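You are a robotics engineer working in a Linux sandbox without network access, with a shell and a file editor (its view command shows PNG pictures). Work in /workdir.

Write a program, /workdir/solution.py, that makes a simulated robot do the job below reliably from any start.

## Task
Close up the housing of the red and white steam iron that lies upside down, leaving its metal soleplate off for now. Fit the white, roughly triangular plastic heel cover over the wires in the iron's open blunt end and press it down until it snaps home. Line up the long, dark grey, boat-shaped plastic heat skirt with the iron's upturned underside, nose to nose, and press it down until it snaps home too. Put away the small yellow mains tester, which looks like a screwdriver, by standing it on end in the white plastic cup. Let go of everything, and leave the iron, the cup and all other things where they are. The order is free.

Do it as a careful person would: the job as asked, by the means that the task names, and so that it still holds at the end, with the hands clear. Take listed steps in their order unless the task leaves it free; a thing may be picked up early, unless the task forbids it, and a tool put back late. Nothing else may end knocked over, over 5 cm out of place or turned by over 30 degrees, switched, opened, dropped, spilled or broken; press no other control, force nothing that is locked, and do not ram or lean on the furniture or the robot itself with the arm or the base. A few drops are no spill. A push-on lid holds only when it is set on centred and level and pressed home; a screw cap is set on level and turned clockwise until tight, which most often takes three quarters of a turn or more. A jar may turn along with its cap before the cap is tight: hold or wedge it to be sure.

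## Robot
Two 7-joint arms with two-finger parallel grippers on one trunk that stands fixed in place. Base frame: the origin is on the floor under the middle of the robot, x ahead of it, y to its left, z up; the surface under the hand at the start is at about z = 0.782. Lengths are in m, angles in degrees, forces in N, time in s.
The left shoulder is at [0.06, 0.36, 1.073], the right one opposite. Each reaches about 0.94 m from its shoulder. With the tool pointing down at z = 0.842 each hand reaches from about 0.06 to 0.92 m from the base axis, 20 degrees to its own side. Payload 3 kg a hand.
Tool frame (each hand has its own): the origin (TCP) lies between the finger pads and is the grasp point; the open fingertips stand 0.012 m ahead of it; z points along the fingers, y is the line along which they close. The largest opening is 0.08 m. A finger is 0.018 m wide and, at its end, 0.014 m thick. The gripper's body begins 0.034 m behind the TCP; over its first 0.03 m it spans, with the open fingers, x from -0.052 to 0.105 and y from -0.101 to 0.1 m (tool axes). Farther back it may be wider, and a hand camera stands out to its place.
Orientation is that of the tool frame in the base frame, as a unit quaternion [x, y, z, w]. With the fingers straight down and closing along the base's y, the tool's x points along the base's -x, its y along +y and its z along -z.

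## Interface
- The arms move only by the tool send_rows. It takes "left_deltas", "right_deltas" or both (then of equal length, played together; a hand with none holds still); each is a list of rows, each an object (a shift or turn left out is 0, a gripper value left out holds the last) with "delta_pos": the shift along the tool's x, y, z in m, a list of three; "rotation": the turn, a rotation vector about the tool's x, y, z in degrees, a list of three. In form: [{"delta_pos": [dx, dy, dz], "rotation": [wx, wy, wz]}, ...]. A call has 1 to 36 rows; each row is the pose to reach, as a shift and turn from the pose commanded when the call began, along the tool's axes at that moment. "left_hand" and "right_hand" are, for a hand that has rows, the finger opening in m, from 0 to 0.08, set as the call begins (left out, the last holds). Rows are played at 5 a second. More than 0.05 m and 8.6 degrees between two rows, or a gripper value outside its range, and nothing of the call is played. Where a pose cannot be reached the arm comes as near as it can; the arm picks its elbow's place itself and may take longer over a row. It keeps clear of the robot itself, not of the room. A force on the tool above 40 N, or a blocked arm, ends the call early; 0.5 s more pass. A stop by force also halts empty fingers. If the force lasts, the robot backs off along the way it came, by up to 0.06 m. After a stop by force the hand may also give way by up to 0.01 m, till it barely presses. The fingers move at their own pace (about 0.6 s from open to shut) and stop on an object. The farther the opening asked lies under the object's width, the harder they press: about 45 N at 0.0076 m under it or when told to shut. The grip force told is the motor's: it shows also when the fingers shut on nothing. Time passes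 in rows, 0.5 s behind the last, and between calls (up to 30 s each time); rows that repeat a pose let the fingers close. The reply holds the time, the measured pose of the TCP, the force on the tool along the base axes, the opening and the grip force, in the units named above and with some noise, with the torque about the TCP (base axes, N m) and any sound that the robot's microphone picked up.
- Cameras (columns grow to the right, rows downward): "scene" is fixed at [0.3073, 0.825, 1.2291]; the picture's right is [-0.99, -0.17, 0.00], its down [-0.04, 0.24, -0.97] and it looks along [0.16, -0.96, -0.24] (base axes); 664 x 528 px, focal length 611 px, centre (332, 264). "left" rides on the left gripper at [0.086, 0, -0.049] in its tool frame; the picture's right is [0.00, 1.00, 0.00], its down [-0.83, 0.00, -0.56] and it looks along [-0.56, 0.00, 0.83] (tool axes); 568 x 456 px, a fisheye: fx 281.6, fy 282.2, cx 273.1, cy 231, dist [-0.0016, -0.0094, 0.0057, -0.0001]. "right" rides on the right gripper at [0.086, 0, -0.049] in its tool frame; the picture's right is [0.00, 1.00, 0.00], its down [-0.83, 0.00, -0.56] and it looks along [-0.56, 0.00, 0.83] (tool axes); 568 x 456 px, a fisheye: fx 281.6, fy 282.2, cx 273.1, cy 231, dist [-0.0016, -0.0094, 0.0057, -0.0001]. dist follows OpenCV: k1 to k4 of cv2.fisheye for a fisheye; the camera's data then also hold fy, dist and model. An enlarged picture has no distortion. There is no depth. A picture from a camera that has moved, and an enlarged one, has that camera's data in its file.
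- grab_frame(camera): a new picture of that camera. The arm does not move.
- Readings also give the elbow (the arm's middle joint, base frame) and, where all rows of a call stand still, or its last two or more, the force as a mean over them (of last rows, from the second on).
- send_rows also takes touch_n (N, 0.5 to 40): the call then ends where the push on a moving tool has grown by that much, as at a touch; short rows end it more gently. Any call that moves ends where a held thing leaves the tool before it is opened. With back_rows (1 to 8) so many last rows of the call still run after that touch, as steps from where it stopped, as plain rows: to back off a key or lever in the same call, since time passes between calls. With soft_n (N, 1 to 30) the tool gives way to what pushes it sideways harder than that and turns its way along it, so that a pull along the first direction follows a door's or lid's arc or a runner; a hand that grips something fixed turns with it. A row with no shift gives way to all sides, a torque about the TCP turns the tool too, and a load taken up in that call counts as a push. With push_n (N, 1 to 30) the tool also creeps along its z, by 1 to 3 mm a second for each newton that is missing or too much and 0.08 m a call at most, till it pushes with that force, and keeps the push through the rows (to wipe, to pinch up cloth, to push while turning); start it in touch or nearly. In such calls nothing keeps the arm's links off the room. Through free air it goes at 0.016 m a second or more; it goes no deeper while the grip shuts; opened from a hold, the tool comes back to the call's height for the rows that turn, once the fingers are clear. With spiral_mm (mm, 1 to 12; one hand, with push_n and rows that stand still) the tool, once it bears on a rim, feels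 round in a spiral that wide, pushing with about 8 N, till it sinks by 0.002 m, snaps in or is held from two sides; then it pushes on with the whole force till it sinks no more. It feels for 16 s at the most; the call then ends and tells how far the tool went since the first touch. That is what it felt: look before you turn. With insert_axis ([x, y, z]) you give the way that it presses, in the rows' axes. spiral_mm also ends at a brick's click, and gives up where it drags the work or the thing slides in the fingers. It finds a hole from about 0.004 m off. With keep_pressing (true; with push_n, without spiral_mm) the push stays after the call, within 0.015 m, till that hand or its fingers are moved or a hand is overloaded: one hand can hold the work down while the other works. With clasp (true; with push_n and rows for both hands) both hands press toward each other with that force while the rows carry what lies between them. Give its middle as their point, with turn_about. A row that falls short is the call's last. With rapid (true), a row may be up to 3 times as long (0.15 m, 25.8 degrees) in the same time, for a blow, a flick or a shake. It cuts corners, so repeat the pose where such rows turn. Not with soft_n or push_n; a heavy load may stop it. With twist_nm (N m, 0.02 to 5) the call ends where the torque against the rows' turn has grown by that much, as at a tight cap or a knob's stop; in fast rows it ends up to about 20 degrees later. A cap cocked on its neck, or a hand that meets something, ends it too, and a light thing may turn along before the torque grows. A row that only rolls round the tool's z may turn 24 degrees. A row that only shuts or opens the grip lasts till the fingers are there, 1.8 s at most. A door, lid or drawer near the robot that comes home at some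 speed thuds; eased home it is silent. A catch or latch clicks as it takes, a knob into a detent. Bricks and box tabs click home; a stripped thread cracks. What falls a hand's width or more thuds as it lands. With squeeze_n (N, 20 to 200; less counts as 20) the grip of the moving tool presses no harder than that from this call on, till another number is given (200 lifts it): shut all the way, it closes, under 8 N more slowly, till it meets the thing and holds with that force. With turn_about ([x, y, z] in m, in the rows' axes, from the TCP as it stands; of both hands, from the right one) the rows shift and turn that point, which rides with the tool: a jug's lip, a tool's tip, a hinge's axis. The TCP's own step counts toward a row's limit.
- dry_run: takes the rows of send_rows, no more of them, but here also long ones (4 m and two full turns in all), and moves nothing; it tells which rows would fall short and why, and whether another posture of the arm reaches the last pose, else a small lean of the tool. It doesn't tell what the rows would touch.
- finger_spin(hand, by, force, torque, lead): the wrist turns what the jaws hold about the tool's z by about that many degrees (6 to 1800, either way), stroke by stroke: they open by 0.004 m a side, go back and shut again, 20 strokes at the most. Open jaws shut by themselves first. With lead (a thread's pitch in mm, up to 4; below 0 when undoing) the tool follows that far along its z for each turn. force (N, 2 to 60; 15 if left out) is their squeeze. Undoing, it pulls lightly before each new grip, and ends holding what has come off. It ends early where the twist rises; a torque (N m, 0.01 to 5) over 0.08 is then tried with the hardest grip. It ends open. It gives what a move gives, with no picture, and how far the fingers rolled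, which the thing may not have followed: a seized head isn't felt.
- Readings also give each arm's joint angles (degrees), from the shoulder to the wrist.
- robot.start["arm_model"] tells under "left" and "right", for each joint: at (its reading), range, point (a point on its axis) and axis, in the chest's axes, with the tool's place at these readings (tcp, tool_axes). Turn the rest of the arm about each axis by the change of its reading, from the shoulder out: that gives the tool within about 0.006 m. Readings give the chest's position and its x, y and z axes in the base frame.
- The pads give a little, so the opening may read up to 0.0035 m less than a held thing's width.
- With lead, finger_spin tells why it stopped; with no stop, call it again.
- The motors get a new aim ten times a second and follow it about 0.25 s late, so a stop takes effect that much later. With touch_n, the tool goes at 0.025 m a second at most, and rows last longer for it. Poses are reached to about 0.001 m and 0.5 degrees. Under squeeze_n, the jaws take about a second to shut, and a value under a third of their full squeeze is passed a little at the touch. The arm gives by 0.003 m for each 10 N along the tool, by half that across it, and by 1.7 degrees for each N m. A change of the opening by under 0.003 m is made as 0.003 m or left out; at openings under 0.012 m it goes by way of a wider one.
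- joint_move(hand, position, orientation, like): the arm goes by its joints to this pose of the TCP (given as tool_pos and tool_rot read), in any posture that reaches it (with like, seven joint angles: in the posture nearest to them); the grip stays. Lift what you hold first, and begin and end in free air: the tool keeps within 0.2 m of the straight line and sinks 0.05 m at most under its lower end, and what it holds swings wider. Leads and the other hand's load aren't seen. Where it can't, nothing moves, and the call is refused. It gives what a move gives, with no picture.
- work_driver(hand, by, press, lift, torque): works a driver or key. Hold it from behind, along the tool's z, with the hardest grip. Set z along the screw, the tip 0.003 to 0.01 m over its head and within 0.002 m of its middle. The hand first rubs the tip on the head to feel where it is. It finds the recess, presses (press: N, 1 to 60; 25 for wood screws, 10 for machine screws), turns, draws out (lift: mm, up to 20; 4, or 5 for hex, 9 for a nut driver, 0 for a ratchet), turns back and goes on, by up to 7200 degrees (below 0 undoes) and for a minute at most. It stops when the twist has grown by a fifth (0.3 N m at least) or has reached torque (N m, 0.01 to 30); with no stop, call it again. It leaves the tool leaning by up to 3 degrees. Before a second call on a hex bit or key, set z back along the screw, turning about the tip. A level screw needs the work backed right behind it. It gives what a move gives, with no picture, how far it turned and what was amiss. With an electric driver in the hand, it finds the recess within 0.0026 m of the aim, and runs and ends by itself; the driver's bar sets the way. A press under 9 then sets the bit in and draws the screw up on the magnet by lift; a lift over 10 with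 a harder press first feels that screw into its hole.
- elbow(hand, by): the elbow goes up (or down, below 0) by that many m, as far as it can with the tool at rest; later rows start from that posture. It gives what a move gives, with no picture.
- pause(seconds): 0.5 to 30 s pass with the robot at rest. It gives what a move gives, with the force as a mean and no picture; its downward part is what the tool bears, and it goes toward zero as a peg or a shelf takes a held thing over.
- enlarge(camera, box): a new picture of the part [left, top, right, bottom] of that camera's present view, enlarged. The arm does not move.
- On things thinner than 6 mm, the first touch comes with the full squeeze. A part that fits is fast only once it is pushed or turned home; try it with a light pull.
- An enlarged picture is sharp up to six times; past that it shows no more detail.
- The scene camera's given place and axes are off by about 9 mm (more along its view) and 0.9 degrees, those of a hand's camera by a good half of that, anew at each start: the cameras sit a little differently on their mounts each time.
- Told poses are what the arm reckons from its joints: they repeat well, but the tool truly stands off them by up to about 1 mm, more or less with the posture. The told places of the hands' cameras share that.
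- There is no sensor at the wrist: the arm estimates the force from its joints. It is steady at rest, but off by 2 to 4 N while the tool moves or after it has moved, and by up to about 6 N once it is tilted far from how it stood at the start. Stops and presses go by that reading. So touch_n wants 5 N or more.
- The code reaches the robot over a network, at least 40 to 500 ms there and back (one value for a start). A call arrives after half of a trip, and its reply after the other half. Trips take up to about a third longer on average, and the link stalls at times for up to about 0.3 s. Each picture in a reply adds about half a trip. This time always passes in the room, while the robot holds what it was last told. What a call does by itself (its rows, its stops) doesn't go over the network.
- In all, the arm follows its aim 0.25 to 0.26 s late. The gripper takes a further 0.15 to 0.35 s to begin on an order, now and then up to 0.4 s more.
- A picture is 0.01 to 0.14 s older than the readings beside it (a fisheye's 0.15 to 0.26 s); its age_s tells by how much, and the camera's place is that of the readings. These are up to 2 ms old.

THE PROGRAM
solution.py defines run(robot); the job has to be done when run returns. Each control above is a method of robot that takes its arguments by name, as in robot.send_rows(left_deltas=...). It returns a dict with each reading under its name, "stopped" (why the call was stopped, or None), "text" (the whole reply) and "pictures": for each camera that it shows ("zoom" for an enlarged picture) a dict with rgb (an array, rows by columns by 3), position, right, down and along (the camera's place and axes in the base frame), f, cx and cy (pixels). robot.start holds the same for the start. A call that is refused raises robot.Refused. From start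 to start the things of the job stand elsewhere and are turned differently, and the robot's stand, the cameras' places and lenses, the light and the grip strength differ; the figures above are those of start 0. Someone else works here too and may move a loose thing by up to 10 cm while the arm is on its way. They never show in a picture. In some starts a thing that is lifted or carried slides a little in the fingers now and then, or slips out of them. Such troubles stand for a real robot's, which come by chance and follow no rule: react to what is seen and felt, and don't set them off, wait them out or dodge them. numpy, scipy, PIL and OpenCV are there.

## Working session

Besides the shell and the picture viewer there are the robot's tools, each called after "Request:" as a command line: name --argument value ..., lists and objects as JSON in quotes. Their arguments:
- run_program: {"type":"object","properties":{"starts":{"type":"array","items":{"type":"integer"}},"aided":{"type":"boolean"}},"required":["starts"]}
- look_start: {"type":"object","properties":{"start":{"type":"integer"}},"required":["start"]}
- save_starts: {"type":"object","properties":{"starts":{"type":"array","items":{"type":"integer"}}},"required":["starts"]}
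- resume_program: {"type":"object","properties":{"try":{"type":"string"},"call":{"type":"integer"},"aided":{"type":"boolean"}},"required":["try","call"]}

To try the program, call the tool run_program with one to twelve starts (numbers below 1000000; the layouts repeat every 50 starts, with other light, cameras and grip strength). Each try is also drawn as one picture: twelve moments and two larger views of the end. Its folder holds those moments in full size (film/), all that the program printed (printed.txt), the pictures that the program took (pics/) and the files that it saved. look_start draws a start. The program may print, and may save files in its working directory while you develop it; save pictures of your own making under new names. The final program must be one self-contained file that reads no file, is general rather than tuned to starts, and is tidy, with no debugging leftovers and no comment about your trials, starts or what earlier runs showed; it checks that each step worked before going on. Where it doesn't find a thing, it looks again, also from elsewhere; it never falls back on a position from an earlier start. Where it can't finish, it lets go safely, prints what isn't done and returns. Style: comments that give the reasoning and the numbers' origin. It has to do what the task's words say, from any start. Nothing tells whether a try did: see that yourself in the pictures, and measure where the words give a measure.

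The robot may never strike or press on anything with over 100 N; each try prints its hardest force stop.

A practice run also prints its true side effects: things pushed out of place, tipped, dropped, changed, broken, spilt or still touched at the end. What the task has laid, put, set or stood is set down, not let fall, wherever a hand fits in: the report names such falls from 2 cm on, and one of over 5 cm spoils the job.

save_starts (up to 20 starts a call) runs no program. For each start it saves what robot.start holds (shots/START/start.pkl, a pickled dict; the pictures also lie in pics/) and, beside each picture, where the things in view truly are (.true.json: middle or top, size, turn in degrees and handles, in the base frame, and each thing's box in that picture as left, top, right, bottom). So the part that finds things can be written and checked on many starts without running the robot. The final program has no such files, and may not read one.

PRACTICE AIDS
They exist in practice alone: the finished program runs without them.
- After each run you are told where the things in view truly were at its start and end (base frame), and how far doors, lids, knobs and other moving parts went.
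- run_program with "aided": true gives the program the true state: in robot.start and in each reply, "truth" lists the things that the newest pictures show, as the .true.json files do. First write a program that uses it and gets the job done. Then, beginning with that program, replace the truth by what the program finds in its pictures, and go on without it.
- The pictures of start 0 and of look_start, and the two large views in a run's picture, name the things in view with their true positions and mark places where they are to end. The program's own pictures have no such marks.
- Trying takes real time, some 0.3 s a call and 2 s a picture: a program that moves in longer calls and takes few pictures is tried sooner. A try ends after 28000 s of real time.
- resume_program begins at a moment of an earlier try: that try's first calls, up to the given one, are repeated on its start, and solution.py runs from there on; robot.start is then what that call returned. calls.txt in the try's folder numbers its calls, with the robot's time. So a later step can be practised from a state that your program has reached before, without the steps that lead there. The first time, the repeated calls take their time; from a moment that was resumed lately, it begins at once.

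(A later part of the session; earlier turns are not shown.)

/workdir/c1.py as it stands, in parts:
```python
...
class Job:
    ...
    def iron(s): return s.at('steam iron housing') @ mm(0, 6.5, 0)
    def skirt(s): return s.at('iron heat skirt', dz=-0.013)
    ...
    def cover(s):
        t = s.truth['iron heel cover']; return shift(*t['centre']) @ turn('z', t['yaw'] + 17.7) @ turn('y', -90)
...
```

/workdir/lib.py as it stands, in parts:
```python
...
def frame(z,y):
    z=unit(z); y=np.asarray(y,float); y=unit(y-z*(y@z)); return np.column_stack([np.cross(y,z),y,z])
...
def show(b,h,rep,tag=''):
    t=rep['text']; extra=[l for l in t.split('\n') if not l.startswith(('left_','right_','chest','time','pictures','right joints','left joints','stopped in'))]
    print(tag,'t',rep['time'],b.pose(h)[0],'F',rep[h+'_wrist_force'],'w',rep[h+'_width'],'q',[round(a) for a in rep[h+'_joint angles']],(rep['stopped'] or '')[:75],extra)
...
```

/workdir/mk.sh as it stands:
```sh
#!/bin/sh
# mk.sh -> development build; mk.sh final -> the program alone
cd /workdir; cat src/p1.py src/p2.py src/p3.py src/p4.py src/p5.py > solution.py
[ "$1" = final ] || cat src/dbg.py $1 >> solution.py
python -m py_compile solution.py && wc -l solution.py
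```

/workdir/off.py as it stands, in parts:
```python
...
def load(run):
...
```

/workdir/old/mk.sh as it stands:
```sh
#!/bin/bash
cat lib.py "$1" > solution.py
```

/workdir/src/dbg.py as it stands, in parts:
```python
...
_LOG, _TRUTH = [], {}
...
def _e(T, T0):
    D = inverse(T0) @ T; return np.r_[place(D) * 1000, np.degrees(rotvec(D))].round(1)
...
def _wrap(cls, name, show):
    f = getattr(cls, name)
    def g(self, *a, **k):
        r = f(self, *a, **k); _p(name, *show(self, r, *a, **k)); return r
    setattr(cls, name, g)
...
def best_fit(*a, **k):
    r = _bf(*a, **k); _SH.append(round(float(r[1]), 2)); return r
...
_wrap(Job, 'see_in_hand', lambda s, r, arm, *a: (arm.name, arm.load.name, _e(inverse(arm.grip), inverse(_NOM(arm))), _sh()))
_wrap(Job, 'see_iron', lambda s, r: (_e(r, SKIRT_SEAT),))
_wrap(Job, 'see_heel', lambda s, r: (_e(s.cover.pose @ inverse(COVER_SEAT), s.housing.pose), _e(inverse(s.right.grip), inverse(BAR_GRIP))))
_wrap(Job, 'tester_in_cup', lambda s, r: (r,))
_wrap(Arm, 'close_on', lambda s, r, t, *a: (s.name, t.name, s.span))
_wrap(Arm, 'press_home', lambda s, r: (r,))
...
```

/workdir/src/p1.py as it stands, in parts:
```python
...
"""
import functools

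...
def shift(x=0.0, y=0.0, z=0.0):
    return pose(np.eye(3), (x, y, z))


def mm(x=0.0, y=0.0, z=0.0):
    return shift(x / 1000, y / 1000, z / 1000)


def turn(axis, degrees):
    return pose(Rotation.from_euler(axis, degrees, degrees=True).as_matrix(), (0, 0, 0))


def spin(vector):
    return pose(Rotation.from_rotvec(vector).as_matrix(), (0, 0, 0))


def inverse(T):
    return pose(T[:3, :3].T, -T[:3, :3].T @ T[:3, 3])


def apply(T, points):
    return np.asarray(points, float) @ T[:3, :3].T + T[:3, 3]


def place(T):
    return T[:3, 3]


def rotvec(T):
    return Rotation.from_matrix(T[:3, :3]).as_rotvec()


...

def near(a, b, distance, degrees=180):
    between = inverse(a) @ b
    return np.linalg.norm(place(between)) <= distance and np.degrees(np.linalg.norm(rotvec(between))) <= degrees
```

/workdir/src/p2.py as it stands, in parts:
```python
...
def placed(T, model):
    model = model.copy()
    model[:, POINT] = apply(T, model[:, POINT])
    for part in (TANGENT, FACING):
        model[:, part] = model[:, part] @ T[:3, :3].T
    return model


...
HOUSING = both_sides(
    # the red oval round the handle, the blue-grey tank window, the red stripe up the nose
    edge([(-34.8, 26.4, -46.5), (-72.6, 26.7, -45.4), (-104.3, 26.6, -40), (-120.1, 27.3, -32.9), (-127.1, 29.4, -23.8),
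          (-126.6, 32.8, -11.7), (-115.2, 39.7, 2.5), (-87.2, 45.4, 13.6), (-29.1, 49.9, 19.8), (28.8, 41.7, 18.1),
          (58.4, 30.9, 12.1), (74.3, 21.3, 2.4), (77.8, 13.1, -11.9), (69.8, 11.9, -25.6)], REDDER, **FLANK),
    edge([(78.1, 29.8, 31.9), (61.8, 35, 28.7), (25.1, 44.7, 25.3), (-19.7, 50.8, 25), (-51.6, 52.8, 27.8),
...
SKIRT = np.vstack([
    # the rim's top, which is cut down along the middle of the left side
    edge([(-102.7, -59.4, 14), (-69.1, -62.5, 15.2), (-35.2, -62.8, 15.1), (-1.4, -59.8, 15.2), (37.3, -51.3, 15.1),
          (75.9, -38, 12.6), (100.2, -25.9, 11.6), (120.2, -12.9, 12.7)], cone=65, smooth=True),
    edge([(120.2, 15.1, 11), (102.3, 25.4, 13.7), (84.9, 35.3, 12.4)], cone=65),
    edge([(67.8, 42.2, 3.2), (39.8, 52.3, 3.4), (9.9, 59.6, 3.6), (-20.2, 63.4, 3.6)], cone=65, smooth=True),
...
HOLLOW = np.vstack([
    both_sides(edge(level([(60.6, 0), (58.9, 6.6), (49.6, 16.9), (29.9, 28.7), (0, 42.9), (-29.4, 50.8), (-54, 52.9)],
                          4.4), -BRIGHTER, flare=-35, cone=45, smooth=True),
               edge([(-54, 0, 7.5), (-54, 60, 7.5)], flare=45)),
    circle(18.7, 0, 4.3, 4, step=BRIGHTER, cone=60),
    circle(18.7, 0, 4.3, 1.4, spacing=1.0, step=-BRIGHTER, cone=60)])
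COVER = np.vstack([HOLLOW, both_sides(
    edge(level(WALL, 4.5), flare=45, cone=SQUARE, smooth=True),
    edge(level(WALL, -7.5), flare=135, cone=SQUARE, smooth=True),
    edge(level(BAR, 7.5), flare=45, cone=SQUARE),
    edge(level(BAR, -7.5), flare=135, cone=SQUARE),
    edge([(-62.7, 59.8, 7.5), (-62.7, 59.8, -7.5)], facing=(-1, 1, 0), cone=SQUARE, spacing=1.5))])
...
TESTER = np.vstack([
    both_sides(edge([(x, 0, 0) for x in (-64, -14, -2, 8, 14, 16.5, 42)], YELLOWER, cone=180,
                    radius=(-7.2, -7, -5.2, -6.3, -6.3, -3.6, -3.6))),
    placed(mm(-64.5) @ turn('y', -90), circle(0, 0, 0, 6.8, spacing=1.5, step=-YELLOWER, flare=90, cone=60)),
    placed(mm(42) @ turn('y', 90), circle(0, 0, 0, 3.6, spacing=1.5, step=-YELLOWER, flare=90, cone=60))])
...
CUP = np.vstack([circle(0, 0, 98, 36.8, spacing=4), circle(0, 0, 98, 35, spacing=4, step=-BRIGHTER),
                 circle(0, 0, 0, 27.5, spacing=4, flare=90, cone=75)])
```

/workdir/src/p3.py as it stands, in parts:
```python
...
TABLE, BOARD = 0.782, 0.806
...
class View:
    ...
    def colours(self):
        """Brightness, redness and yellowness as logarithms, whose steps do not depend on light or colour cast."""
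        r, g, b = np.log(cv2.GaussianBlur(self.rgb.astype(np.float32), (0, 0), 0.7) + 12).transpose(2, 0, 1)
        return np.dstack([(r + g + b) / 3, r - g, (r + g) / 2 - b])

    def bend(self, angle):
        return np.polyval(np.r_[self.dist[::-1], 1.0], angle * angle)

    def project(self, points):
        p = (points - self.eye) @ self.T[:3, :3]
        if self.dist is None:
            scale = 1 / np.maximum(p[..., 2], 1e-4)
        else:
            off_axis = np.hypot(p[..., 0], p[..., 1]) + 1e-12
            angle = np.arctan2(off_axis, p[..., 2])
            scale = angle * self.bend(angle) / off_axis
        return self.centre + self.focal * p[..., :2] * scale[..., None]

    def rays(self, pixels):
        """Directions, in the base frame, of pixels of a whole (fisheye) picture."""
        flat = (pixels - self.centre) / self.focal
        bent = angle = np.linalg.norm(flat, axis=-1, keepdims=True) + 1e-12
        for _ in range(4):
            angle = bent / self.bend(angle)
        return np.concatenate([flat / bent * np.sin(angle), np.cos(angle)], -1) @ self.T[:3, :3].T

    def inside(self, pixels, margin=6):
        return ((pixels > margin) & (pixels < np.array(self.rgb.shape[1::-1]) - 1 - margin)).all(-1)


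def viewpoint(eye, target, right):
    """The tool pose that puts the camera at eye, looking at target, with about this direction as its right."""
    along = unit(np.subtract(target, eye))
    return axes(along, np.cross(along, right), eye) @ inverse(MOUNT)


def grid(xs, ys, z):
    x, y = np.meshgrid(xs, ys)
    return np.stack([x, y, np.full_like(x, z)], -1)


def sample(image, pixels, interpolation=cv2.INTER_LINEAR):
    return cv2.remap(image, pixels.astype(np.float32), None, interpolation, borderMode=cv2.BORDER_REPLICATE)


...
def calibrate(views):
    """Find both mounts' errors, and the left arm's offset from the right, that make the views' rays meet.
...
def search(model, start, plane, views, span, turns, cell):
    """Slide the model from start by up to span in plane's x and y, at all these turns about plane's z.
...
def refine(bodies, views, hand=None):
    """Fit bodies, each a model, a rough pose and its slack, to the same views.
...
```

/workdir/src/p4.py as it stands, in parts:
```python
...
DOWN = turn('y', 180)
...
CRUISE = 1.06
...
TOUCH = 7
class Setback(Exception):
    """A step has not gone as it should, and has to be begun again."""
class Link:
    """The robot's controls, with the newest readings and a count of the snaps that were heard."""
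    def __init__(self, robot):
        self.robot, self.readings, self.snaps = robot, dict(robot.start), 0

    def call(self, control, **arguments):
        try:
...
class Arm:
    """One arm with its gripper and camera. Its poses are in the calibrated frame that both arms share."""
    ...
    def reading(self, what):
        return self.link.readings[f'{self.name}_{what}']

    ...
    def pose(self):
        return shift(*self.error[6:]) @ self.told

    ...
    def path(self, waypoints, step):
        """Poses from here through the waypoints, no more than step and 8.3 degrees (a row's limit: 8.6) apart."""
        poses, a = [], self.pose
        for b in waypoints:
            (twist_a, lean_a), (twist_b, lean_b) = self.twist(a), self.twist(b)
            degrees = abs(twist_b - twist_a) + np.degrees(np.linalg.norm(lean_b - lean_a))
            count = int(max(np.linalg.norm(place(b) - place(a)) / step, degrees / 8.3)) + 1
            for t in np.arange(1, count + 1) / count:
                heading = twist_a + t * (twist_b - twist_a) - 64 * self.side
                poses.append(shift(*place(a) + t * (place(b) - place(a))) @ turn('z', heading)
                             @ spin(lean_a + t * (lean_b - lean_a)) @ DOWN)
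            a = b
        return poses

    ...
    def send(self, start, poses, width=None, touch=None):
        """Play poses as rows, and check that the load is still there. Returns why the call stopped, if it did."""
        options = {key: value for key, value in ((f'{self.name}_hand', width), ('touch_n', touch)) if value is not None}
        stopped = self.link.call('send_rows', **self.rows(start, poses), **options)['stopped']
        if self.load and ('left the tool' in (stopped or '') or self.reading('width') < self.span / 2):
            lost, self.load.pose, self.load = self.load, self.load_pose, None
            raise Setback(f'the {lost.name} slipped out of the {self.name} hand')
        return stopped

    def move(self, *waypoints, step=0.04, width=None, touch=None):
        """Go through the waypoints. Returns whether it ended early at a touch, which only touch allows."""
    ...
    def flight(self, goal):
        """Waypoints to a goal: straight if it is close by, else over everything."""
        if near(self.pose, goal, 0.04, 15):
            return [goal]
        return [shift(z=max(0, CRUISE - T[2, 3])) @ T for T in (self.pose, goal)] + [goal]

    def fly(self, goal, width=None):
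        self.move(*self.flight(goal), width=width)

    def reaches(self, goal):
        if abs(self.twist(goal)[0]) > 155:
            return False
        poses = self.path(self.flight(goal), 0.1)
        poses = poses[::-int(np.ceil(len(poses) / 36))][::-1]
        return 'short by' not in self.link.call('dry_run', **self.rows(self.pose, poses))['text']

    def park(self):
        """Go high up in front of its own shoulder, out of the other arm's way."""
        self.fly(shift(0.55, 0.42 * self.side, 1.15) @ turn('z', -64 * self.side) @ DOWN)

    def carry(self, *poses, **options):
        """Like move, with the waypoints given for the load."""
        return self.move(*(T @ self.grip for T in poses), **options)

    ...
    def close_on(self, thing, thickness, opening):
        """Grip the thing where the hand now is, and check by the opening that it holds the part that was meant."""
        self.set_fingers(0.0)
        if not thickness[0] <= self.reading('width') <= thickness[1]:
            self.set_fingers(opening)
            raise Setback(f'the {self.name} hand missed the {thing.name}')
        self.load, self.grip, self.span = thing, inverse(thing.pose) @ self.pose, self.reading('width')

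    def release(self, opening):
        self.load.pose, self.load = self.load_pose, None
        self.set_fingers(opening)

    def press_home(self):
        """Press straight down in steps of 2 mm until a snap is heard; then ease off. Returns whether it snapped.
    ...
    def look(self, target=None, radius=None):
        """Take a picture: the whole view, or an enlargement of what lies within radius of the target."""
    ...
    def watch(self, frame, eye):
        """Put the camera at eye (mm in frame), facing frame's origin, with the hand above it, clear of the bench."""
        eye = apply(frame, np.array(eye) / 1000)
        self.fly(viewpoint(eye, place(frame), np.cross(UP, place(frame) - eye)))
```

```bash
cd /workdir; cp -r src old/src_023; python - <<'E'
s=open('src/p4.py').read()
s=s.replace('''            degrees = abs(twist_b - twist_a) + np.degrees(np.linalg.norm(lean_b - lean_a))
            count = int(max(np.linalg.norm(place(b) - place(a)) / step, degrees / 8.3)) + 1
            for t in np.arange(1, count + 1) / count:
                heading = twist_a + t * (twist_b - twist_a) - 64 * self.side
                poses.append(shift(*place(a) + t * (place(b) - place(a))) @ turn('z', heading)
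                             @ spin(lean_a + t * (lean_b - lean_a)) @ DOWN)
            a = b
''','''
            def between(t):
                heading = twist_a + t * (twist_b - twist_a) - 64 * self.side
                return (shift(*place(a) + t * (place(b) - place(a))) @ turn('z', heading)
                        @ spin(lean_a + t * (lean_b - lean_a)) @ DOWN)

            degrees = 10 * max(angle(between(t), between(t + 0.1)) for t in (0, 0.45, 0.9))
            count = int(max(np.linalg.norm(place(b) - place(a)) / step, degrees / 8.3)) + 1
            poses += [between(t) for t in np.arange(1, count + 1) / count]
            a = b
''')
s=s.replace('''        if self.load and ('left the tool' in (stopped or '') or self.reading('width') < self.span / 2):
            lost, self.load.pose, self.load = self.load, self.load_pose, None
            raise Setback(f'the {lost.name} slipped out of the {self.name} hand')
        return stopped
''','''        for arm in self.link.arms:
            arm.check_load()
        return stopped

    def check_load(self):
        told_so = f'({self.name} hand): the held thing left' in self.link.readings['text']
        if self.load and (told_so or self.reading('width') < self.span / 2):
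            thing, thing.pose, thing.astray, self.load = self.load, self.load_pose, True, None
            raise Setback(f'the {thing.name} slipped out of the {self.name} hand')
''')
s=s.replace('''        self.robot, self.readings, self.snaps = robot, dict(robot.start), 0
''','''        self.robot, self.readings, self.snaps = robot, dict(robot.start), 0
        self.arms = Arm(self, 'left'), Arm(self, 'right')
''')
s=s.replace('''    def fly(self, goal, width=None):
        self.move(*self.flight(goal), width=width)
''','''    def fly(self, goal, width=None):
        if width is not None or not near(self.pose, goal, 0.002, 1):
            self.move(*self.flight(goal), width=width)
''')
open('src/p4.py','w').write(s.rstrip()+'\n\n\n')
s=open('src/p1.py').read()
s=s.replace('''def near(a, b, distance, degrees=180):
    between = inverse(a) @ b
    return np.linalg.norm(place(between)) <= distance and np.degrees(np.linalg.norm(rotvec(between))) <= degrees
''','''def angle(a, b):
    return np.degrees(np.linalg.norm(rotvec(inverse(a) @ b)))


def near(a, b, distance, degrees=180):
    return np.linalg.norm(place(b) - place(a)) <= distance and angle(a, b) <= degrees
''')
open('src/p1.py','w').write(s)
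s=open('src/p3.py').read()
import re
s=s.replace("def bend(self, angle):\n        return np.polyval(np.r_[self.dist[::-1], 1.0], angle * angle)","def bend(self, theta):\n        return np.polyval(np.r_[self.dist[::-1], 1.0], theta * theta)")
s=s.replace("            angle = np.arctan2(off_axis, p[..., 2])\n            scale = angle * self.bend(angle) / off_axis","            theta = np.arctan2(off_axis, p[..., 2])\n            scale = theta * self.bend(theta) / off_axis")
s=s.replace("bent = angle = np","bent = theta = np").replace("angle = bent / self.bend(angle)","theta = bent / self.bend(theta)").replace("np.sin(angle), np.cos(angle)]","np.sin(theta), np.cos(theta)]")
open('src/p3.py','w').write(s)
E
grep -n "angle" src/p3.py
cat > src/p5.py <<'E'
# -------------------------------------------------------------------------------------------------------- the job

# Where the two parts sit on the housing once they are home, measured in pictures of the closed iron.
SKIRT_SEAT = mm(18.7, 0.2, 61)
COVER_SEAT = mm(-147, 0, 2) @ turn('y', 90)

# Grips, as tool poses in the frames of the things. The iron lies near the end of the arms' reach, so the hand works
# on it leaning toward its left flank, which faces the robot.
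# The skirt is too wide for the jaws, but has an upright tab of 2.5 x 22 x 21 mm at its rear end.
TAB_GRIP = mm(-121, 5, 23.5) @ turn('x', -35) @ turn('z', 90) @ DOWN
# Shut fingertips press on its floor here, inside the rim that bears it, so that it does not tip.
SKIRT_PRESS = mm(-65, 20, 26) @ turn('x', -45) @ turn('z', 90) @ DOWN
# The cover goes on upright, held from above by its bar. No grip from the table gives that, so the left hand picks
# it up and hands it over: by the wall if it lies hollow side up, else across its tapering end.
BAR_GRIP = mm(-56, 2, 0) @ turn('y', -90) @ turn('x', -25) @ turn('z', 90) @ DOWN
WALL_GRIPS = [mm(15, -37 * side, 8) @ turn('z', 20 * side + half_turn) @ DOWN for half_turn in (0, 180) for side in (1, -1)]
TAPER_GRIPS = [mm(36, 0, -7.5) @ turn('z', half_turn) for half_turn in (180, 0)]
# It is handed over above the bare mat, tip down, with the gripped side toward the left arm.
HANDOVER = shift(0.56, 0.04, 0.92) @ turn('z', 75) @ turn('y', 70)
HANDOVER_BY_WALL, HANDOVER_BY_TAPER = HANDOVER @ turn('z', 15), HANDOVER @ turn('z', -15) @ turn('x', 180)
# The tester is taken at the end of its handle, with the fingertips 2 mm over the table. The hand leans toward that
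# end, so that it still comes from above when the tester is upright.
HANDLE_GRIPS = [mm(-56, 0, 8.8) @ turn('y', -12) @ turn('z', half_turn) @ DOWN for half_turn in (180, 0)]

# Slack for refine. A thing at rest is level; one in the fingers can slide and turn only in the plane of the pads.
RESTING = np.array([0.02, 0.02, 0.001, 0.002, 0.002, 0.2])
FREE = np.array([0.02, 0.02, 0.02, 0.1, 0.1, 0.2])
BY_WALL = np.array([0.004, 0.0015, 0.004, 0.015, 0.05, 0.03])
BY_BAR = np.array([0.004, 0.004, 0.001, 0.01, 0.01, 0.05])
BY_HANDLE = np.array([0.01, 0.001, 0.01, 0.001, 0.1, 0.02])
KNOWN = np.array([0.0005, 0.0005, 0.001, 0.005, 0.005, 0.005])
# A right fit bears out 0.5 to 0.95 of a model's edges, a wrong one under 0.35.
ENOUGH = 0.4
# The tester's yellowness is 0.7 and more; the board and the brass parts stay under 0.5.
YELLOW = 0.55
# Eye, target and heading of the right camera's views of the bench; the left takes their mirror images.
# The wide range of headings is what tells an error of the mount from a shift of the scene.
SURVEY = [((0.42, -0.08, 1.15), (0.48, -0.03, 0.78), 0), ((0.45, -0.10, 1.00), (0.78, -0.06, 0.82), 0),
          ((0.60, 0.09, 1.12), (0.64, -0.03, 0.80), -50), ((0.64, -0.30, 1.10), (0.68, -0.03, 0.80), 90),
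          ((0.78, -0.10, 1.20), (0.64, -0.04, 0.80), 140), ((0.80, -0.08, 1.22), (0.86, -0.05, 0.85), 140)]
# The bench is searched in squares round these points, since which edges show depends on where a thing lies.
PATCHES = [(x, y) for y in (0, -0.36, 0.36) for x in (0.44, 0.86)]
# Points on the gripper's body and camera, in the tool frame.
HAND = np.vstack([grid((-0.035, 0.0, 0.035), np.linspace(-0.1, 0.1, 9), z).reshape(-1, 3) for z in (-0.034, -0.08)]
                 + [grid((0.065, 0.105), (-0.025, 0.025), z).reshape(-1, 3) for z in (-0.034, -0.07)])


class Thing:
    """Something to be found: its model, the heights at which its origin can rest, and what is known of it."""

    def __init__(self, name, model, heights, turns=range(0, 360, 4)):
        self.name, self.model, self.heights, self.turns = name, model, heights, turns
        self.pose = None     # where it was last known to be
        self.astray = False  # whether it has since fallen or been moved
        self.home = None     # where it was first picked up


def yellowness(view, points):
    pixels = view.project(points)
    return sample(view.colours[..., 2], pixels[None])[0] * view.inside(pixels)


class Job:
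    def __init__(self, robot):
        self.link = Link(robot)
        self.left, self.right = self.link.arms
        self.housing = Thing('iron', HOUSING, [BOARD + 0.061])
        self.skirt = Thing('heat skirt', SKIRT, [BOARD + 0.122, BOARD, TABLE])
        self.cover = Thing('heel cover', COVER[len(HOLLOW):], [TABLE + 0.0075, BOARD + 0.0075])
        self.tester = Thing('mains tester', TESTER, [TABLE + 0.0065, BOARD + 0.0065])
        self.cup = Thing('cup', CUP, [TABLE], turns=[0])
        self.overview = []

    # ---- finding things

    def other(self, arm):
        return self.right if arm is self.left else self.left

    def sweep(self, arm):
        """Look the bench over with one arm, while the other keeps out of the way."""
        self.other(arm).park()
        views, mirror = [], np.array([1, -arm.side, 1])
        for eye, target, heading in SURVEY:
            goal = viewpoint(mirror * eye, mirror * target, turn('z', -arm.side * heading)[:3, 1])
            (arm.move if views else arm.fly)(goal)
            views.append(arm.look())
        return views

    def survey(self):
        self.overview += self.sweep(self.left) + self.sweep(self.right)
        errors, gap = calibrate(self.overview)
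        if gap > 0.0012:  # the arms' own errors leave gaps of about 0.5 mm
            raise Setback('the cameras could not be calibrated')
        self.left.error, self.right.error = errors['left'], errors['right']

    def spot(self, thing, views, middles, span, hand=None, enough=ENOUGH):
        """Search the views for the thing at rest within span of the middles. Returns whether it is there."""
        found, share = None, enough
        for height, (x, y, *_) in itertools.product(thing.heights, middles):
            start = shift(x, y, height)
            guesses = search(thing.model, start, start, views, span, thing.turns, 0.003 if span < 0.2 else 0.004)
            if thing is self.tester:  # so small a shape is matched by clutter too, so its colour has to be right
                core = np.outer(np.linspace(-0.06, 0.035, 20), (1, 0, 0))
                guesses = [T for T in guesses if max(np.median(yellowness(v, apply(T, core))) for v in views) > YELLOW]
                guesses = guesses[:1]
            if guesses and (fit := best_fit(thing.model, guesses, RESTING, views, hand))[1] > share:
                found, share = fit
            if share > enough + 0.13:
                break
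        if found is not None:
            self.note(thing, found, views, hand)
        return found is not None

    def note(self, thing, found, views, hand):
        """Take note of a thing's pose. The cover's outline is the same either way up, so its hollow has to show."""
        if thing is self.cover:
            found = found if found[2, 2] > 0 else found @ turn('x', 180)
            if best_fit(HOLLOW, [found], KNOWN, views, hand)[1] < 0.3:
                found = best_fit(COVER, [found @ turn('x', 180)], RESTING, views, hand)[0]
        thing.pose, thing.astray = found, False

    def find(self, thing):
        """Look for a thing whose place is not known: where it was last seen, and then all over the bench."""
        def spotted(views):
            # Seen from afar and from all sides, less of a model is borne out; a closer look always follows.
            return self.spot(thing, views, PATCHES, 0.22, enough=0.3)

        if thing.astray:
            x, y, _ = place(thing.pose)
            arm = self.left if y > -0.05 else self.right
            self.other(arm).park()
            for aside, heading in ((0, 0), (0.08, 60), (-0.08, -60)):
                arm.fly(shift(min(x, 0.72), y + aside, CRUISE + 0.02) @ turn('z', heading) @ DOWN, width=0.08)
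                if self.spot(thing, [arm.look((x, y, BOARD), 0.25)], [(x, y)], 0.18, arm.name):
                    return
        elif thing.pose is not None or spotted(self.overview):
            return
        if not (spotted(self.sweep(self.left)) or spotted(self.sweep(self.right))):
            raise Setback(f'the {thing.name} is not to be seen')

    def track(self, thing, views, hand):
        """Follow a resting thing that has probably stayed where it was, but may have been shifted by 0.1 m."""
        found, share = best_fit(thing.model, [thing.pose], RESTING, views, hand)
        if share < 0.7:
            guesses = search(thing.model, thing.pose, thing.pose, views, 0.012, range(-6, 7, 2), 0.003)
            found, share = best_fit(thing.model, [found] + guesses, RESTING, views, hand)
        if share > 0.5:
            self.note(thing, found, views, hand)
        elif not self.spot(thing, views, [place(thing.pose)], 0.13, hand):
            thing.astray = True
            raise Setback(f'the {thing.name} is no longer where it was')

    def see_in_hand(self, arm, model, slack, views, hand):
        """Measure how the load sits in the fingers, in which it may have slid by up to 25 mm."""
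        pads = arm.pose @ turn('x', 90)
        guesses = [arm.load_pose] + search(model, arm.load_pose, pads, views, 0.025, range(-24, 25, 3), 0.002)
        found, share = best_fit(model, guesses, slack, views, hand)
        arm.check_load()
        if share < 0.3:
            raise Setback(f'the {arm.load.name} does not show in the {arm.name} hand')
        arm.load.pose, arm.grip = found, inverse(found) @ arm.pose

    def see_iron(self, part, model, slack):
        """Measure the housing and a part in the same two pictures, from above and from the flank: the cameras'
        errors then drop out of their relative pose. Returns the part's pose on the housing."""
        between = (place(self.housing.pose) + place(self.right.load_pose if self.right.load else part.pose)) / 2
        views = [self.right.look(), self.left.look(between, 0.16 + np.linalg.norm(between - place(self.housing.pose)) / 2)]
        self.track(self.housing, views, 'right')
        if self.right.load:
            self.see_in_hand(self.right, model, slack, views, 'right')
        else:
            self.track(part, views, 'right')
        (self.housing.pose, part.pose), _ = refine(
            [(self.housing.model, self.housing.pose, RESTING), (model, part.pose, slack)], views, 'right')
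        if self.right.load:
            self.right.grip = inverse(part.pose) @ self.right.pose
        return inverse(self.housing.pose) @ part.pose

    def watch_iron(self):
        self.left.watch(self.housing.pose @ mm(z=20), (100, 290, 70))

    # ---- picking up and putting down

    def has_room(self, tool):
        """Whether the gripper's body keeps 10 mm from the cup and the iron."""
        points = apply(tool, HAND)
        if self.cup.pose is not None:
            x, y, z = apply(inverse(self.cup.pose), points).T
            if np.any((np.hypot(x, y) < 0.047) & (z < 0.11)):
                return False
        if self.housing.pose is not None:
            return not np.any(np.all(np.abs(apply(inverse(self.housing.pose), points)) < (0.155, 0.07, 0.085), 1))
        return True

    def pick(self, thing, choices):
        """Pick a thing up in the first way that is possible, and return the arm and the grip that were used.

        choices() lists the ways for the thing as it now lies: arm, grip, opening, and the thickness to expect.
        """
        self.find(thing)
        for _ in range(4):
            for arm, grip, opening, thickness in choices():
                if thing is self.skirt or self.has_room(thing.pose @ grip):
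                    self.other(arm).park()
                    if arm.reaches(thing.pose @ grip):
                        break
            else:
                raise Setback(f'no hand can get at the {thing.name}')
            for height in (0.14, 0.04):
                before = thing.pose
                above = shift(z=height) @ before @ grip
                arm.move(*arm.flight(above) if height > 0.1 else [above], width=opening)
                self.track(thing, [arm.look()], arm.name)
                if not near(before, thing.pose, height / 5, 8):
                    break
            else:
                break
        else:
            raise Setback(f'the {thing.name} does not stay put')
        goal = thing.pose @ grip
        arm.move(shift(z=0.03) @ goal, goal, step=0.01, touch=TOUCH)
        if not near(arm.pose, goal, 0.004):
            raise Setback(f'something is in the way at the {thing.name}')
        arm.close_on(thing, thickness, opening)
        if thing.home is None:
            thing.home = thing.pose
        return arm, grip

    def put_down(self, arm, where):
        """Set the load down by touch with its frame at where, let go, and withdraw."""
        goal = where @ arm.grip
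        above = shift(z=0.025) @ goal
        arm.move(*([above] if near(arm.pose, goal, 0.06, 15) else arm.flight(above)))
        arm.move(shift(z=-0.003) @ goal, step=0.005, touch=TOUCH)
        arm.release(min(arm.span + 0.016, 0.08))
        arm.move(shift(z=0.05) @ arm.pose, step=0.02)

    # ---- heat skirt

    def lay_skirt(self):
        """Lift the skirt by its tab and lay it on its seat. Sliding it there would drag the housing along."""
        right = self.right
        self.pick(self.skirt, lambda: [(right, TAB_GRIP, 0.02, (0.0015, 0.005))])
        self.watch_iron()
        rise = max(0.012, (self.housing.pose @ SKIRT_SEAT)[2, 3] + 0.012 - self.skirt.pose[2, 3])
        right.move(shift(z=rise) @ right.pose, step=0.005)
        for gap in (12, 4, 4, 4):
            right.carry(self.housing.pose @ mm(z=gap) @ SKIRT_SEAT, step=0.01)
            seen = self.see_iron(self.skirt, SKIRT, FREE)
            if not near(right.grip, TAB_GRIP, 0.007, 6):
                raise Setback('the heat skirt has slid in the fingers')
            if gap == 4 and near(seen, mm(z=gap) @ SKIRT_SEAT, 0.001, 0.7):
                break
        # Unsnapped, it rests 1 mm over its seat. Going by touch would make the leaning hand give way sideways.
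        right.carry(self.housing.pose @ mm(z=1) @ SKIRT_SEAT, step=0.002)
        right.release(0.015)
        right.move(shift(z=0.03) @ right.pose, step=0.01)

    def fit_skirt(self):
        self.find(self.housing)
        self.lay_skirt()
        if not near(self.see_iron(self.skirt, SKIRT, FREE), mm(z=1) @ SKIRT_SEAT, 0.0025, 1.5):
            raise Setback('the heat skirt lies off its seat')
        goal = self.housing.pose @ SKIRT_SEAT @ SKIRT_PRESS
        self.right.move(shift(z=0.03) @ goal, width=0.0)
        self.right.move(goal, step=0.005)
        if not self.right.press_home():
            raise Setback('the heat skirt did not snap home')
        self.housing.model = np.vstack([HOUSING, placed(SKIRT_SEAT, SKIRT)])

    # ---- heel cover

    def cover_choices(self):
        if self.cover.pose[2, 2] > 0:
            return [(arm, grip, 0.022, (0.002, 0.007)) for arm in (self.left, self.right) for grip in WALL_GRIPS]
        return [(arm, grip, 0.08, (0.055, 0.076)) for arm in (self.left, self.right) for grip in TAPER_GRIPS]

    def take_cover(self):
        """Get the cover into the right hand, held by its bar."""
        left, right = self.left, self.right
        arm, grip = self.pick(self.cover, self.cover_choices)
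        by_wall = self.cover.pose[2, 2] > 0
        shown = HANDOVER_BY_WALL if by_wall else HANDOVER_BY_TAPER
        lying = left.load_pose
        left.carry(shift(z=0.005) @ lying, shift(z=0.02) @ lying, shift(z=0.1) @ lying, shown)
        right.fly(shown @ BAR_GRIP @ shift(z=-0.09), width=0.04)
        self.see_in_hand(left, COVER, BY_WALL if by_wall else FREE / 4, [right.look(), left.look()], 'right')
        goal = self.cover.pose @ BAR_GRIP
        right.move(goal @ shift(z=-0.04), goal, step=0.015)
        right.close_on(self.cover, (0.011, 0.017), 0.04)
        left.release(0.022 if by_wall else 0.08)
        left.move(left.pose @ shift(z=-0.12), step=0.03)

    def upright(self, x, y, z):
        """The cover's pose when it is turned as on its seat and stands this far (mm, iron's axes) off it."""
        return self.housing.pose @ mm(x, y, z) @ COVER_SEAT

    def fit_cover(self):
        left, right = self.left, self.right
        self.find(self.housing)
        self.take_cover()
        self.see_in_hand(right, COVER, BY_BAR, [right.look(), left.look(place(right.load_pose), 0.09)], 'right')
        right.carry(shift(z=0.01) @ right.load_pose, self.upright(-33, 200, 55))
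        self.watch_iron()
        self.see_iron(self.cover, COVER, BY_BAR)
        right.carry(self.upright(-25, 0, 50), self.upright(-23, 0, 38))
        self.see_iron(self.cover, COVER, BY_BAR)
        right.carry(self.upright(-9, 0, 28), self.upright(-8, 0, 8), step=0.01)
        self.see_iron(self.cover, COVER, BY_BAR)
        right.carry(self.upright(-8, 0, 8), self.upright(1, 0, 7), self.upright(1, 0, 2), step=0.002)
        if not right.press_home():
            raise Setback('the heel cover did not snap home')
        right.release(0.025)

    # ---- mains tester

    def tester_in_cup(self):
        """Whether both cameras see yellow in the same place just over the cup's rim."""
        ticks = np.arange(-0.05, 0.05, 0.002)
        points = apply(self.cup.pose, grid(ticks, ticks, 0.108)).reshape(-1, 3)
        views = [self.right.look(), self.left.look(apply(self.cup.pose, (0, 0, 0.09)), 0.13)]
        return np.sum(np.all([yellowness(view, points) > YELLOW for view in views], 0)) > 8

    def stand_tester(self):
        left, right = self.left, self.right
        self.find(self.cup)
        self.pick(self.tester, lambda: [(right, grip, 0.03, (0.009, 0.016)) for grip in HANDLE_GRIPS])
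        left.watch(shift(*place(self.cup.pose)) @ mm(z=130), (40, 280, 100))

        def standing(height, lean=0):
            """Blade down, its tip so high over the cup's floor, the hand on the far side of the cup."""
            return (shift(*place(self.cup.pose)) @ turn('z', -30) @ shift(x=0.01, z=0.003 + height) @ turn('x', lean)
                    @ turn('y', 90) @ mm(-66))

        lying = right.load_pose
        right.carry(shift(z=0.005) @ lying, shift(z=0.02) @ lying, shift(z=0.16) @ lying, standing(0.12))
        views = [right.look(), left.look(apply(self.cup.pose, (0, 0, 0.13)), 0.17)]
        self.track(self.cup, views[1:], 'left')
        self.see_in_hand(right, TESTER, BY_HANDLE, views, 'right')
        right.carry(standing(0.12), standing(0.02), standing(0.012, 10), step=0.02)
        right.carry(standing(-0.01, 10), step=0.002, touch=5)
        right.release(0.04)
        right.move(right.pose @ shift(z=-0.06), step=0.01)
        if not self.tester_in_cup():
            self.tester.astray = True
            raise Setback('the mains tester does not show in the cup')

    # ---- the whole

    def withdraw(self):
        """Put down what is held, back both hands out along their fingers, and park them."""
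        for arm in (self.left, self.right):
            if arm.load:
                self.put_down(arm, arm.load.home)
            if arm.pose[2, 3] < CRUISE:
                arm.move(arm.pose @ shift(z=-0.04), step=0.01)
            arm.park()

    def attempt(self, task, tries):
        for _ in range(tries):
            try:
                task()
                self.withdraw()
                return True
            except Setback as trouble:
                print(f'Setback: {trouble}.')
                self.withdraw()
        return False


def run(robot):
    job = Job(robot)
    job.survey()
    for task, tries in ((job.fit_skirt, 6), (job.fit_cover, 8), (job.stand_tester, 6)):
        if not job.attempt(task, tries):
            print('not done', task.__name__)
E
sed -i 's/^import functools$/import functools\nimport itertools/' src/p1.py
python - <<'E'
s=open('/workdir/src/dbg.py').read()
s=s.replace("""_wrap(Job, 'see_iron', lambda s, r: (_e(r, SKIRT_SEAT),))
_wrap(Job, 'see_heel', lambda s, r: (_e(s.cover.pose @ inverse(COVER_SEAT), s.housing.pose), _e(inverse(s.right.grip), inverse(BAR_GRIP))))
""","""def _tr(name):
    try:
        h = _TRUTH['steam iron housing']; return (apply(inverse(shift(*h['centre']) @ turn('z', h['yaw']) @ mm(0, 6.5, 0)), _TRUTH[name]['centre']) * 1000 - ((18.7, 0.2, 74) if 'skirt' in name else (-147, 0, 2))).round(1)
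    except KeyError: return ''
_wrap(Job, 'see_iron', lambda s, r, part, *a: (_e(r @ inverse(SKIRT_SEAT if part is s.skirt else COVER_SEAT) @ mm(*place(SKIRT_SEAT if part is s.skirt else COVER_SEAT) * 1000), mm(*place(SKIRT_SEAT if part is s.skirt else COVER_SEAT) * 1000)), 'true', _tr('iron ' + part.name)))
""").replace("lambda s, r: (r,))\n_wrap(Job, 'survey'","lambda s, r: (r, s.reading('wrist_force')))\n_wrap(Job, 'survey'")
open('/workdir/src/dbg.py','w').write(s)
E
./mk.sh
```

```text
145:    """The picture's edges as complex numbers of size 0 to 1 that point uphill (for ANY: at twice the angle)."""
187:                undo = 1j * np.tensordot(np.float32(tangent), moves, 1).conj()  # turns the piece's left to angle 0
1113 solution.py
```

Request:
run_program --starts '[1]' --aided true

```text
start 1: the program crashed; ended at 239 s after 114 calls; force stops 0; side effects: iron tipped; iron was pushed out of place; iron cord was pushed out of place; iron is still touched; heel cover is still touched; picture: runs/026_start1/film.png
truly, at the start (base frame, m): steam iron housing middle [0.901, -0.016, 0.867], turned 66.0 degrees; yellow mains tester middle [0.486, -0.08, 0.788], turned -90.0 degrees; plastic cup middle [0.385, 0.064, 0.83], turned 39.0 degrees; iron soleplate middle [0.713, -0.085, 0.815], turned 147.0 degrees; black rag middle [0.676, -0.375, 0.799], its own corners [[0.662, -0.21, 0.785], [0.586, -0.525, 0.785], [0.706, -0.524, 0.785], [0.779, -0.232, 0.809]], 56% lying open; large fibre router front antenna middle [0.814, 0.421, 0.838], turned to 4.4 degrees (shut 4.0, open 95.0); iron heel cover middle [0.541, 0.149, 0.789], turned -56.0 degrees; bit case lid middle [0.779, 0.15, 0.819], turned to -0.0 degrees (shut 0.0,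 open 165.0); red steam seal middle [0.733, 0.112, 0.809], turned -90.0 degrees; screwdriver bit case middle [0.776, 0.158, 0.81], turned -63.0 degrees; large fibre router middle [0.885, 0.346, 0.831], turned -40.0 degrees; steel spring clip middle [0.793, -0.36, 0.808], turned -148.0 degrees; pliers handle middle [0.822, -0.315, 0.812], turned to 0.0 degrees (shut 0.0, open 32.0); iron heat skirt middle [0.882, 0.016, 0.941], turned 57.0 degrees; long red screwdriver middle [0.783, -0.189, 0.816], turned -87.0 degrees
truly, at the end (base frame, m): steam iron housing middle [0.573, 0.118, 1.195], turned -40.0 degrees; yellow mains tester middle [0.486, -0.08, 0.788], turned -90.0 degrees; plastic cup middle [0.385, 0.064, 0.83], turned 39.0 degrees; iron heel cover middle [0.562, 0.141, 1.052], turned -46.0 degrees; skirt's neutral contact middle [0.525, 0.181, 1.134], slid to -0.0 (shut 0.0, open 0.002); skirt's live contact middle [0.503, 0.147, 1.134], slid to -0.0 (shut 0.0, open 0.002); iron thermostat dial middle [0.574, 0.126, 1.171], turned to 0.0 degrees (shut 0.0, open 240.0); iron heat skirt middle [0.517, 0.161, 1.224], turned -39.0 degrees; braided iron cord middle [0.717, 0.024, 0.875]; red steam seal middle [0.733, 0.112, 0.809], turned -90.0 degrees; small screw middle [0.744, 0.096, 0.809], turned 120.0 degrees; bit case lid middle [0.772, 0.166, 0.819], turned to -0.0 degrees (shut 0.0, open 165.0); screwdriver bit case middle [0.771, 0.175, 0.81], turned -71.0 degrees; size six star driver bit middle [0.78, 0.164, 0.813], turned -71.0 degrees; size seven star driver bit middle [0.784, 0.153, 0.813], turned -71.0 degrees; size five cross driver bit middle [0.788, 0.174, 0.813], turned -71.0 degrees
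truly, parts that move: large fibre router front antenna turns from 4 (shut) to 95 (open) degrees: 4.4 at the start, 4.4 to 4.4 on the way, 4.4 at the end; bit case lid turns from 0 (shut) to 165 (open) degrees: -0 at the start, -0 to -0 on the way, -0 at the end; pliers handle turns from 0 (shut) to 32 (open) degrees: 0 at the start, 0 to 0 on the way, 0 at the end; fan motor shaft turns from 0 (shut) to 360 (open) degrees: -0 at the start, -0 to -0 on the way, -0 at the end; skirt's neutral contact slides from 0 (shut) to 2 (open) mm: -0 at the start, -0 to -0 on the way, -0 at the end; skirt's live contact slides from 0 (shut) to 2 (open) mm: -0 at the start, -0 to -0 on the way, -0 at the end; brass terminal screw turns from 0 (shut) to 1080 (open) degrees: 360 at the start, 360 to 360 on the way, 360 at the end; steel terminal screw turns from 0 (shut) to 1080 (open) degrees: 0 at the start, 0 to 0 on the way, 0 at the end
Setback: the heel cover did not snap home.
Traceback (most recent call last):
  File "solution.py", line 1044, in attempt
    task()
    ~~~~^^
  File "solution.py", line 994, in fit_cover
    raise Setback('the heel cover did not snap home')
<run_path>.Setback: the heel cover did not snap home

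During handling of the above exception, another exception occurred:

Traceback (most recent call last):
  File "solution.py", line 1111, in run
    try: _run(robot)
         ~~~~^^^^^^^
  File "solution.py", line 1057, in run
    if not job.attempt(task, tries):
           ~~~~~~~~~~~^^^^^^^^^^^^^
  File "solution.py", line 1049, in attempt
    self.withdraw()
    ~~~~~~~~~~~~~^^
  File "solution.py", line 1036, in withdraw
    self.put_down(arm, arm.load.home)
    ~~~~~~~~~~~~~^^^^^^^^^^^^^^^^^^^^
  File "solution.py", line 915, in put_down
    arm.move(*([above] if near(arm.pose, goal, 0.06, 15) else arm.flight(above)))
    ~~~~~~~~^^^^^^^^^^^^^^^^^^^^^^^^^^^^^^^^^^^^^^^^^^^^^^^^^^^^^^^^^^^^^^^^^^^^^
  File "solution.py", line 606, in move
    raise Setback(f'the {self.name} arm fell short of its goal')
<run_path>.Setback: the right arm fell short of its goal
```

```bash
cd /workdir; cat $(ls -d runs/* | tail -1)/trace.txt | cut -c1-200
```

```text
 26  50.6 survey [ 1.6   3.37 -0.15  2.89  9.06 -6.6   0.5   0.37 -0.18] [-0.56  3.77 -4.01  3.21 -5.16  8.72  0.    0.    0.  ]
 26  50.6 spot iron True [895.  -13.8 866.8  65.7   1. ] [0.24, 0.81]
 26  50.6 spot heat skirt True [882.3  16.2 928.2  57.1   1. ] [0.16, 0.65]
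 27  50.6 dry every row is in reach
 29  82.2 track heat skirt [882.   15.7 928.2  57.    1. ] [0.72]
 31  84.6 track heat skirt [881.7  15.5 928.   57.    1. ] [0.67, 0.67]
 33  90.3 close_on right heat skirt 0.0027
 38  98.3 track iron [895.5 -14.2 866.7  65.7   1. ] [0.78]
 38  98.3 see_in_hand right heat skirt [-0.6  1.1 -1.   0.5  0.4 -0.1] [0.69]
 38  98.3 see_iron [-0.8 -0.2 11.4 -0.1  0.3 -0.2] true [-0.1 -1.7 11. ]
 41 102.0 track iron [896.  -14.5 867.2  65.4   1. ] [0.8]
 41 102.0 see_in_hand right heat skirt [-0.9  0.5 -2.2  1.   1.2 -0.3] [0.64]
 41 102.0 see_iron [-0.5  1.2  2.1  0.4  0.8  0.4] true [ 0.4 -0.4  3. ]
 44 105.5 track iron [896.3 -14.2 867.2  65.3   1. ] [0.81]
 44 105.5 see_in_hand right heat skirt [-0.6  0.8 -2.7 -0.8  1.3 -0.1] [0.61]
 44 105.5 see_iron [ 0.  -0.5  4.7 -1.6 -0.2  0. ] true [ 0.3 -2.6  6. ]
 47 109.1 track iron [896.4 -14.2 867.2  65.2   1. ] [0.81]
 47 109.1 see_in_hand right heat skirt [-0.6  0.7 -2.6 -1.3  1.  -0.2] [0.61]
 47 109.1 see_iron [-0.4  0.2  2.4 -0.1  0.6  0. ] true [ 1.2 -2.2  4. ]
 52 116.9 track iron [897.3 -13.9 867.6  64.4   1. ] [0.8]
 52 116.9 track heat skirt [903.1   3.9 930.   65.2   1. ] [0.63, 0.65]
 52 116.9 see_iron [-0.6  2.1  0.3  0.1 -0.4  0.9] true [ 0.3 -0.1  1. ]
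 65 136.2 ! ['heard: snap']
 66 137.6 press_home True [0.7, -0.4, -0.6]
 70 150.2 spot heel cover True [541.5 148.2 791.2 -38.    1. ] [0.61, 0.72]
 71 150.2 dry every row is in reach
 73 157.2 track heel cover [540.7 148.8 791.1 -37.9   1. ] [0.98, 0.88]
 75 159.6 track heel cover [540.7 149.4 790.1 -37.9   1. ] [0.9, 0.85]
 77 165.3 close_on left heel cover 0.0039
 81 175.6 see_in_hand left heel cover [ 2.  -0.1 -1.5  0.5 -0.4 -0.5] [0.71]
 83 182.4 close_on right heel cover 0.0144
 87 186.9 see_in_hand right heel cover [-0.2  1.1 -0.2  0.1 -0.3  0.6] [0.72]
 91 197.8 track iron [894.2 -12.5 867.9  66.5   1. ] [0.83]
 91 197.8 see_in_hand right heel cover [-0.2  0.5 -0.3  0.1 -0.2  0. ] [0.77]
 91 197.8 see_iron [-23.5 204.9  57.7   0.    0.   -2.4] true [-30.3 201.   57. ]
 94 201.8 track iron [896.6 -13.4 867.   64.9   1. ] [0.74]
 94 201.8 see_in_hand right heel cover [-0.2  0.6 -0.5 -0.2 -0.2  0.4] [0.53]
 94 201.8 see_iron [-24.   -4.1  39.6   0.    0.    2.3] true [-22.9  -4.1  39. ]
 97 205.4 track iron [896.2 -13.9 867.3  64.9   1. ] [0.74]
 97 205.4 see_in_hand right heel cover [-0.8 -1.7 -0.2 -0.1 -0.2  0.8] [0.48]
 97 205.4 see_iron [-7.5 -3.5  7.6  0.8  0.2 -0.3] true [-7.2 -0.1  7. ]
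111 227.0 press_home False [0.4, -1.9, 4.5]
111 227.0 SETBACK the heel cover did not snap home
114 238.4 ! ['right hand out of reach, approached as far as the arm can: row 22 (row 22: the arm is stretched; short by 0.021 m and 7.0 degrees)']
114 238.4 SETBACK the right arm fell short of its goal
```

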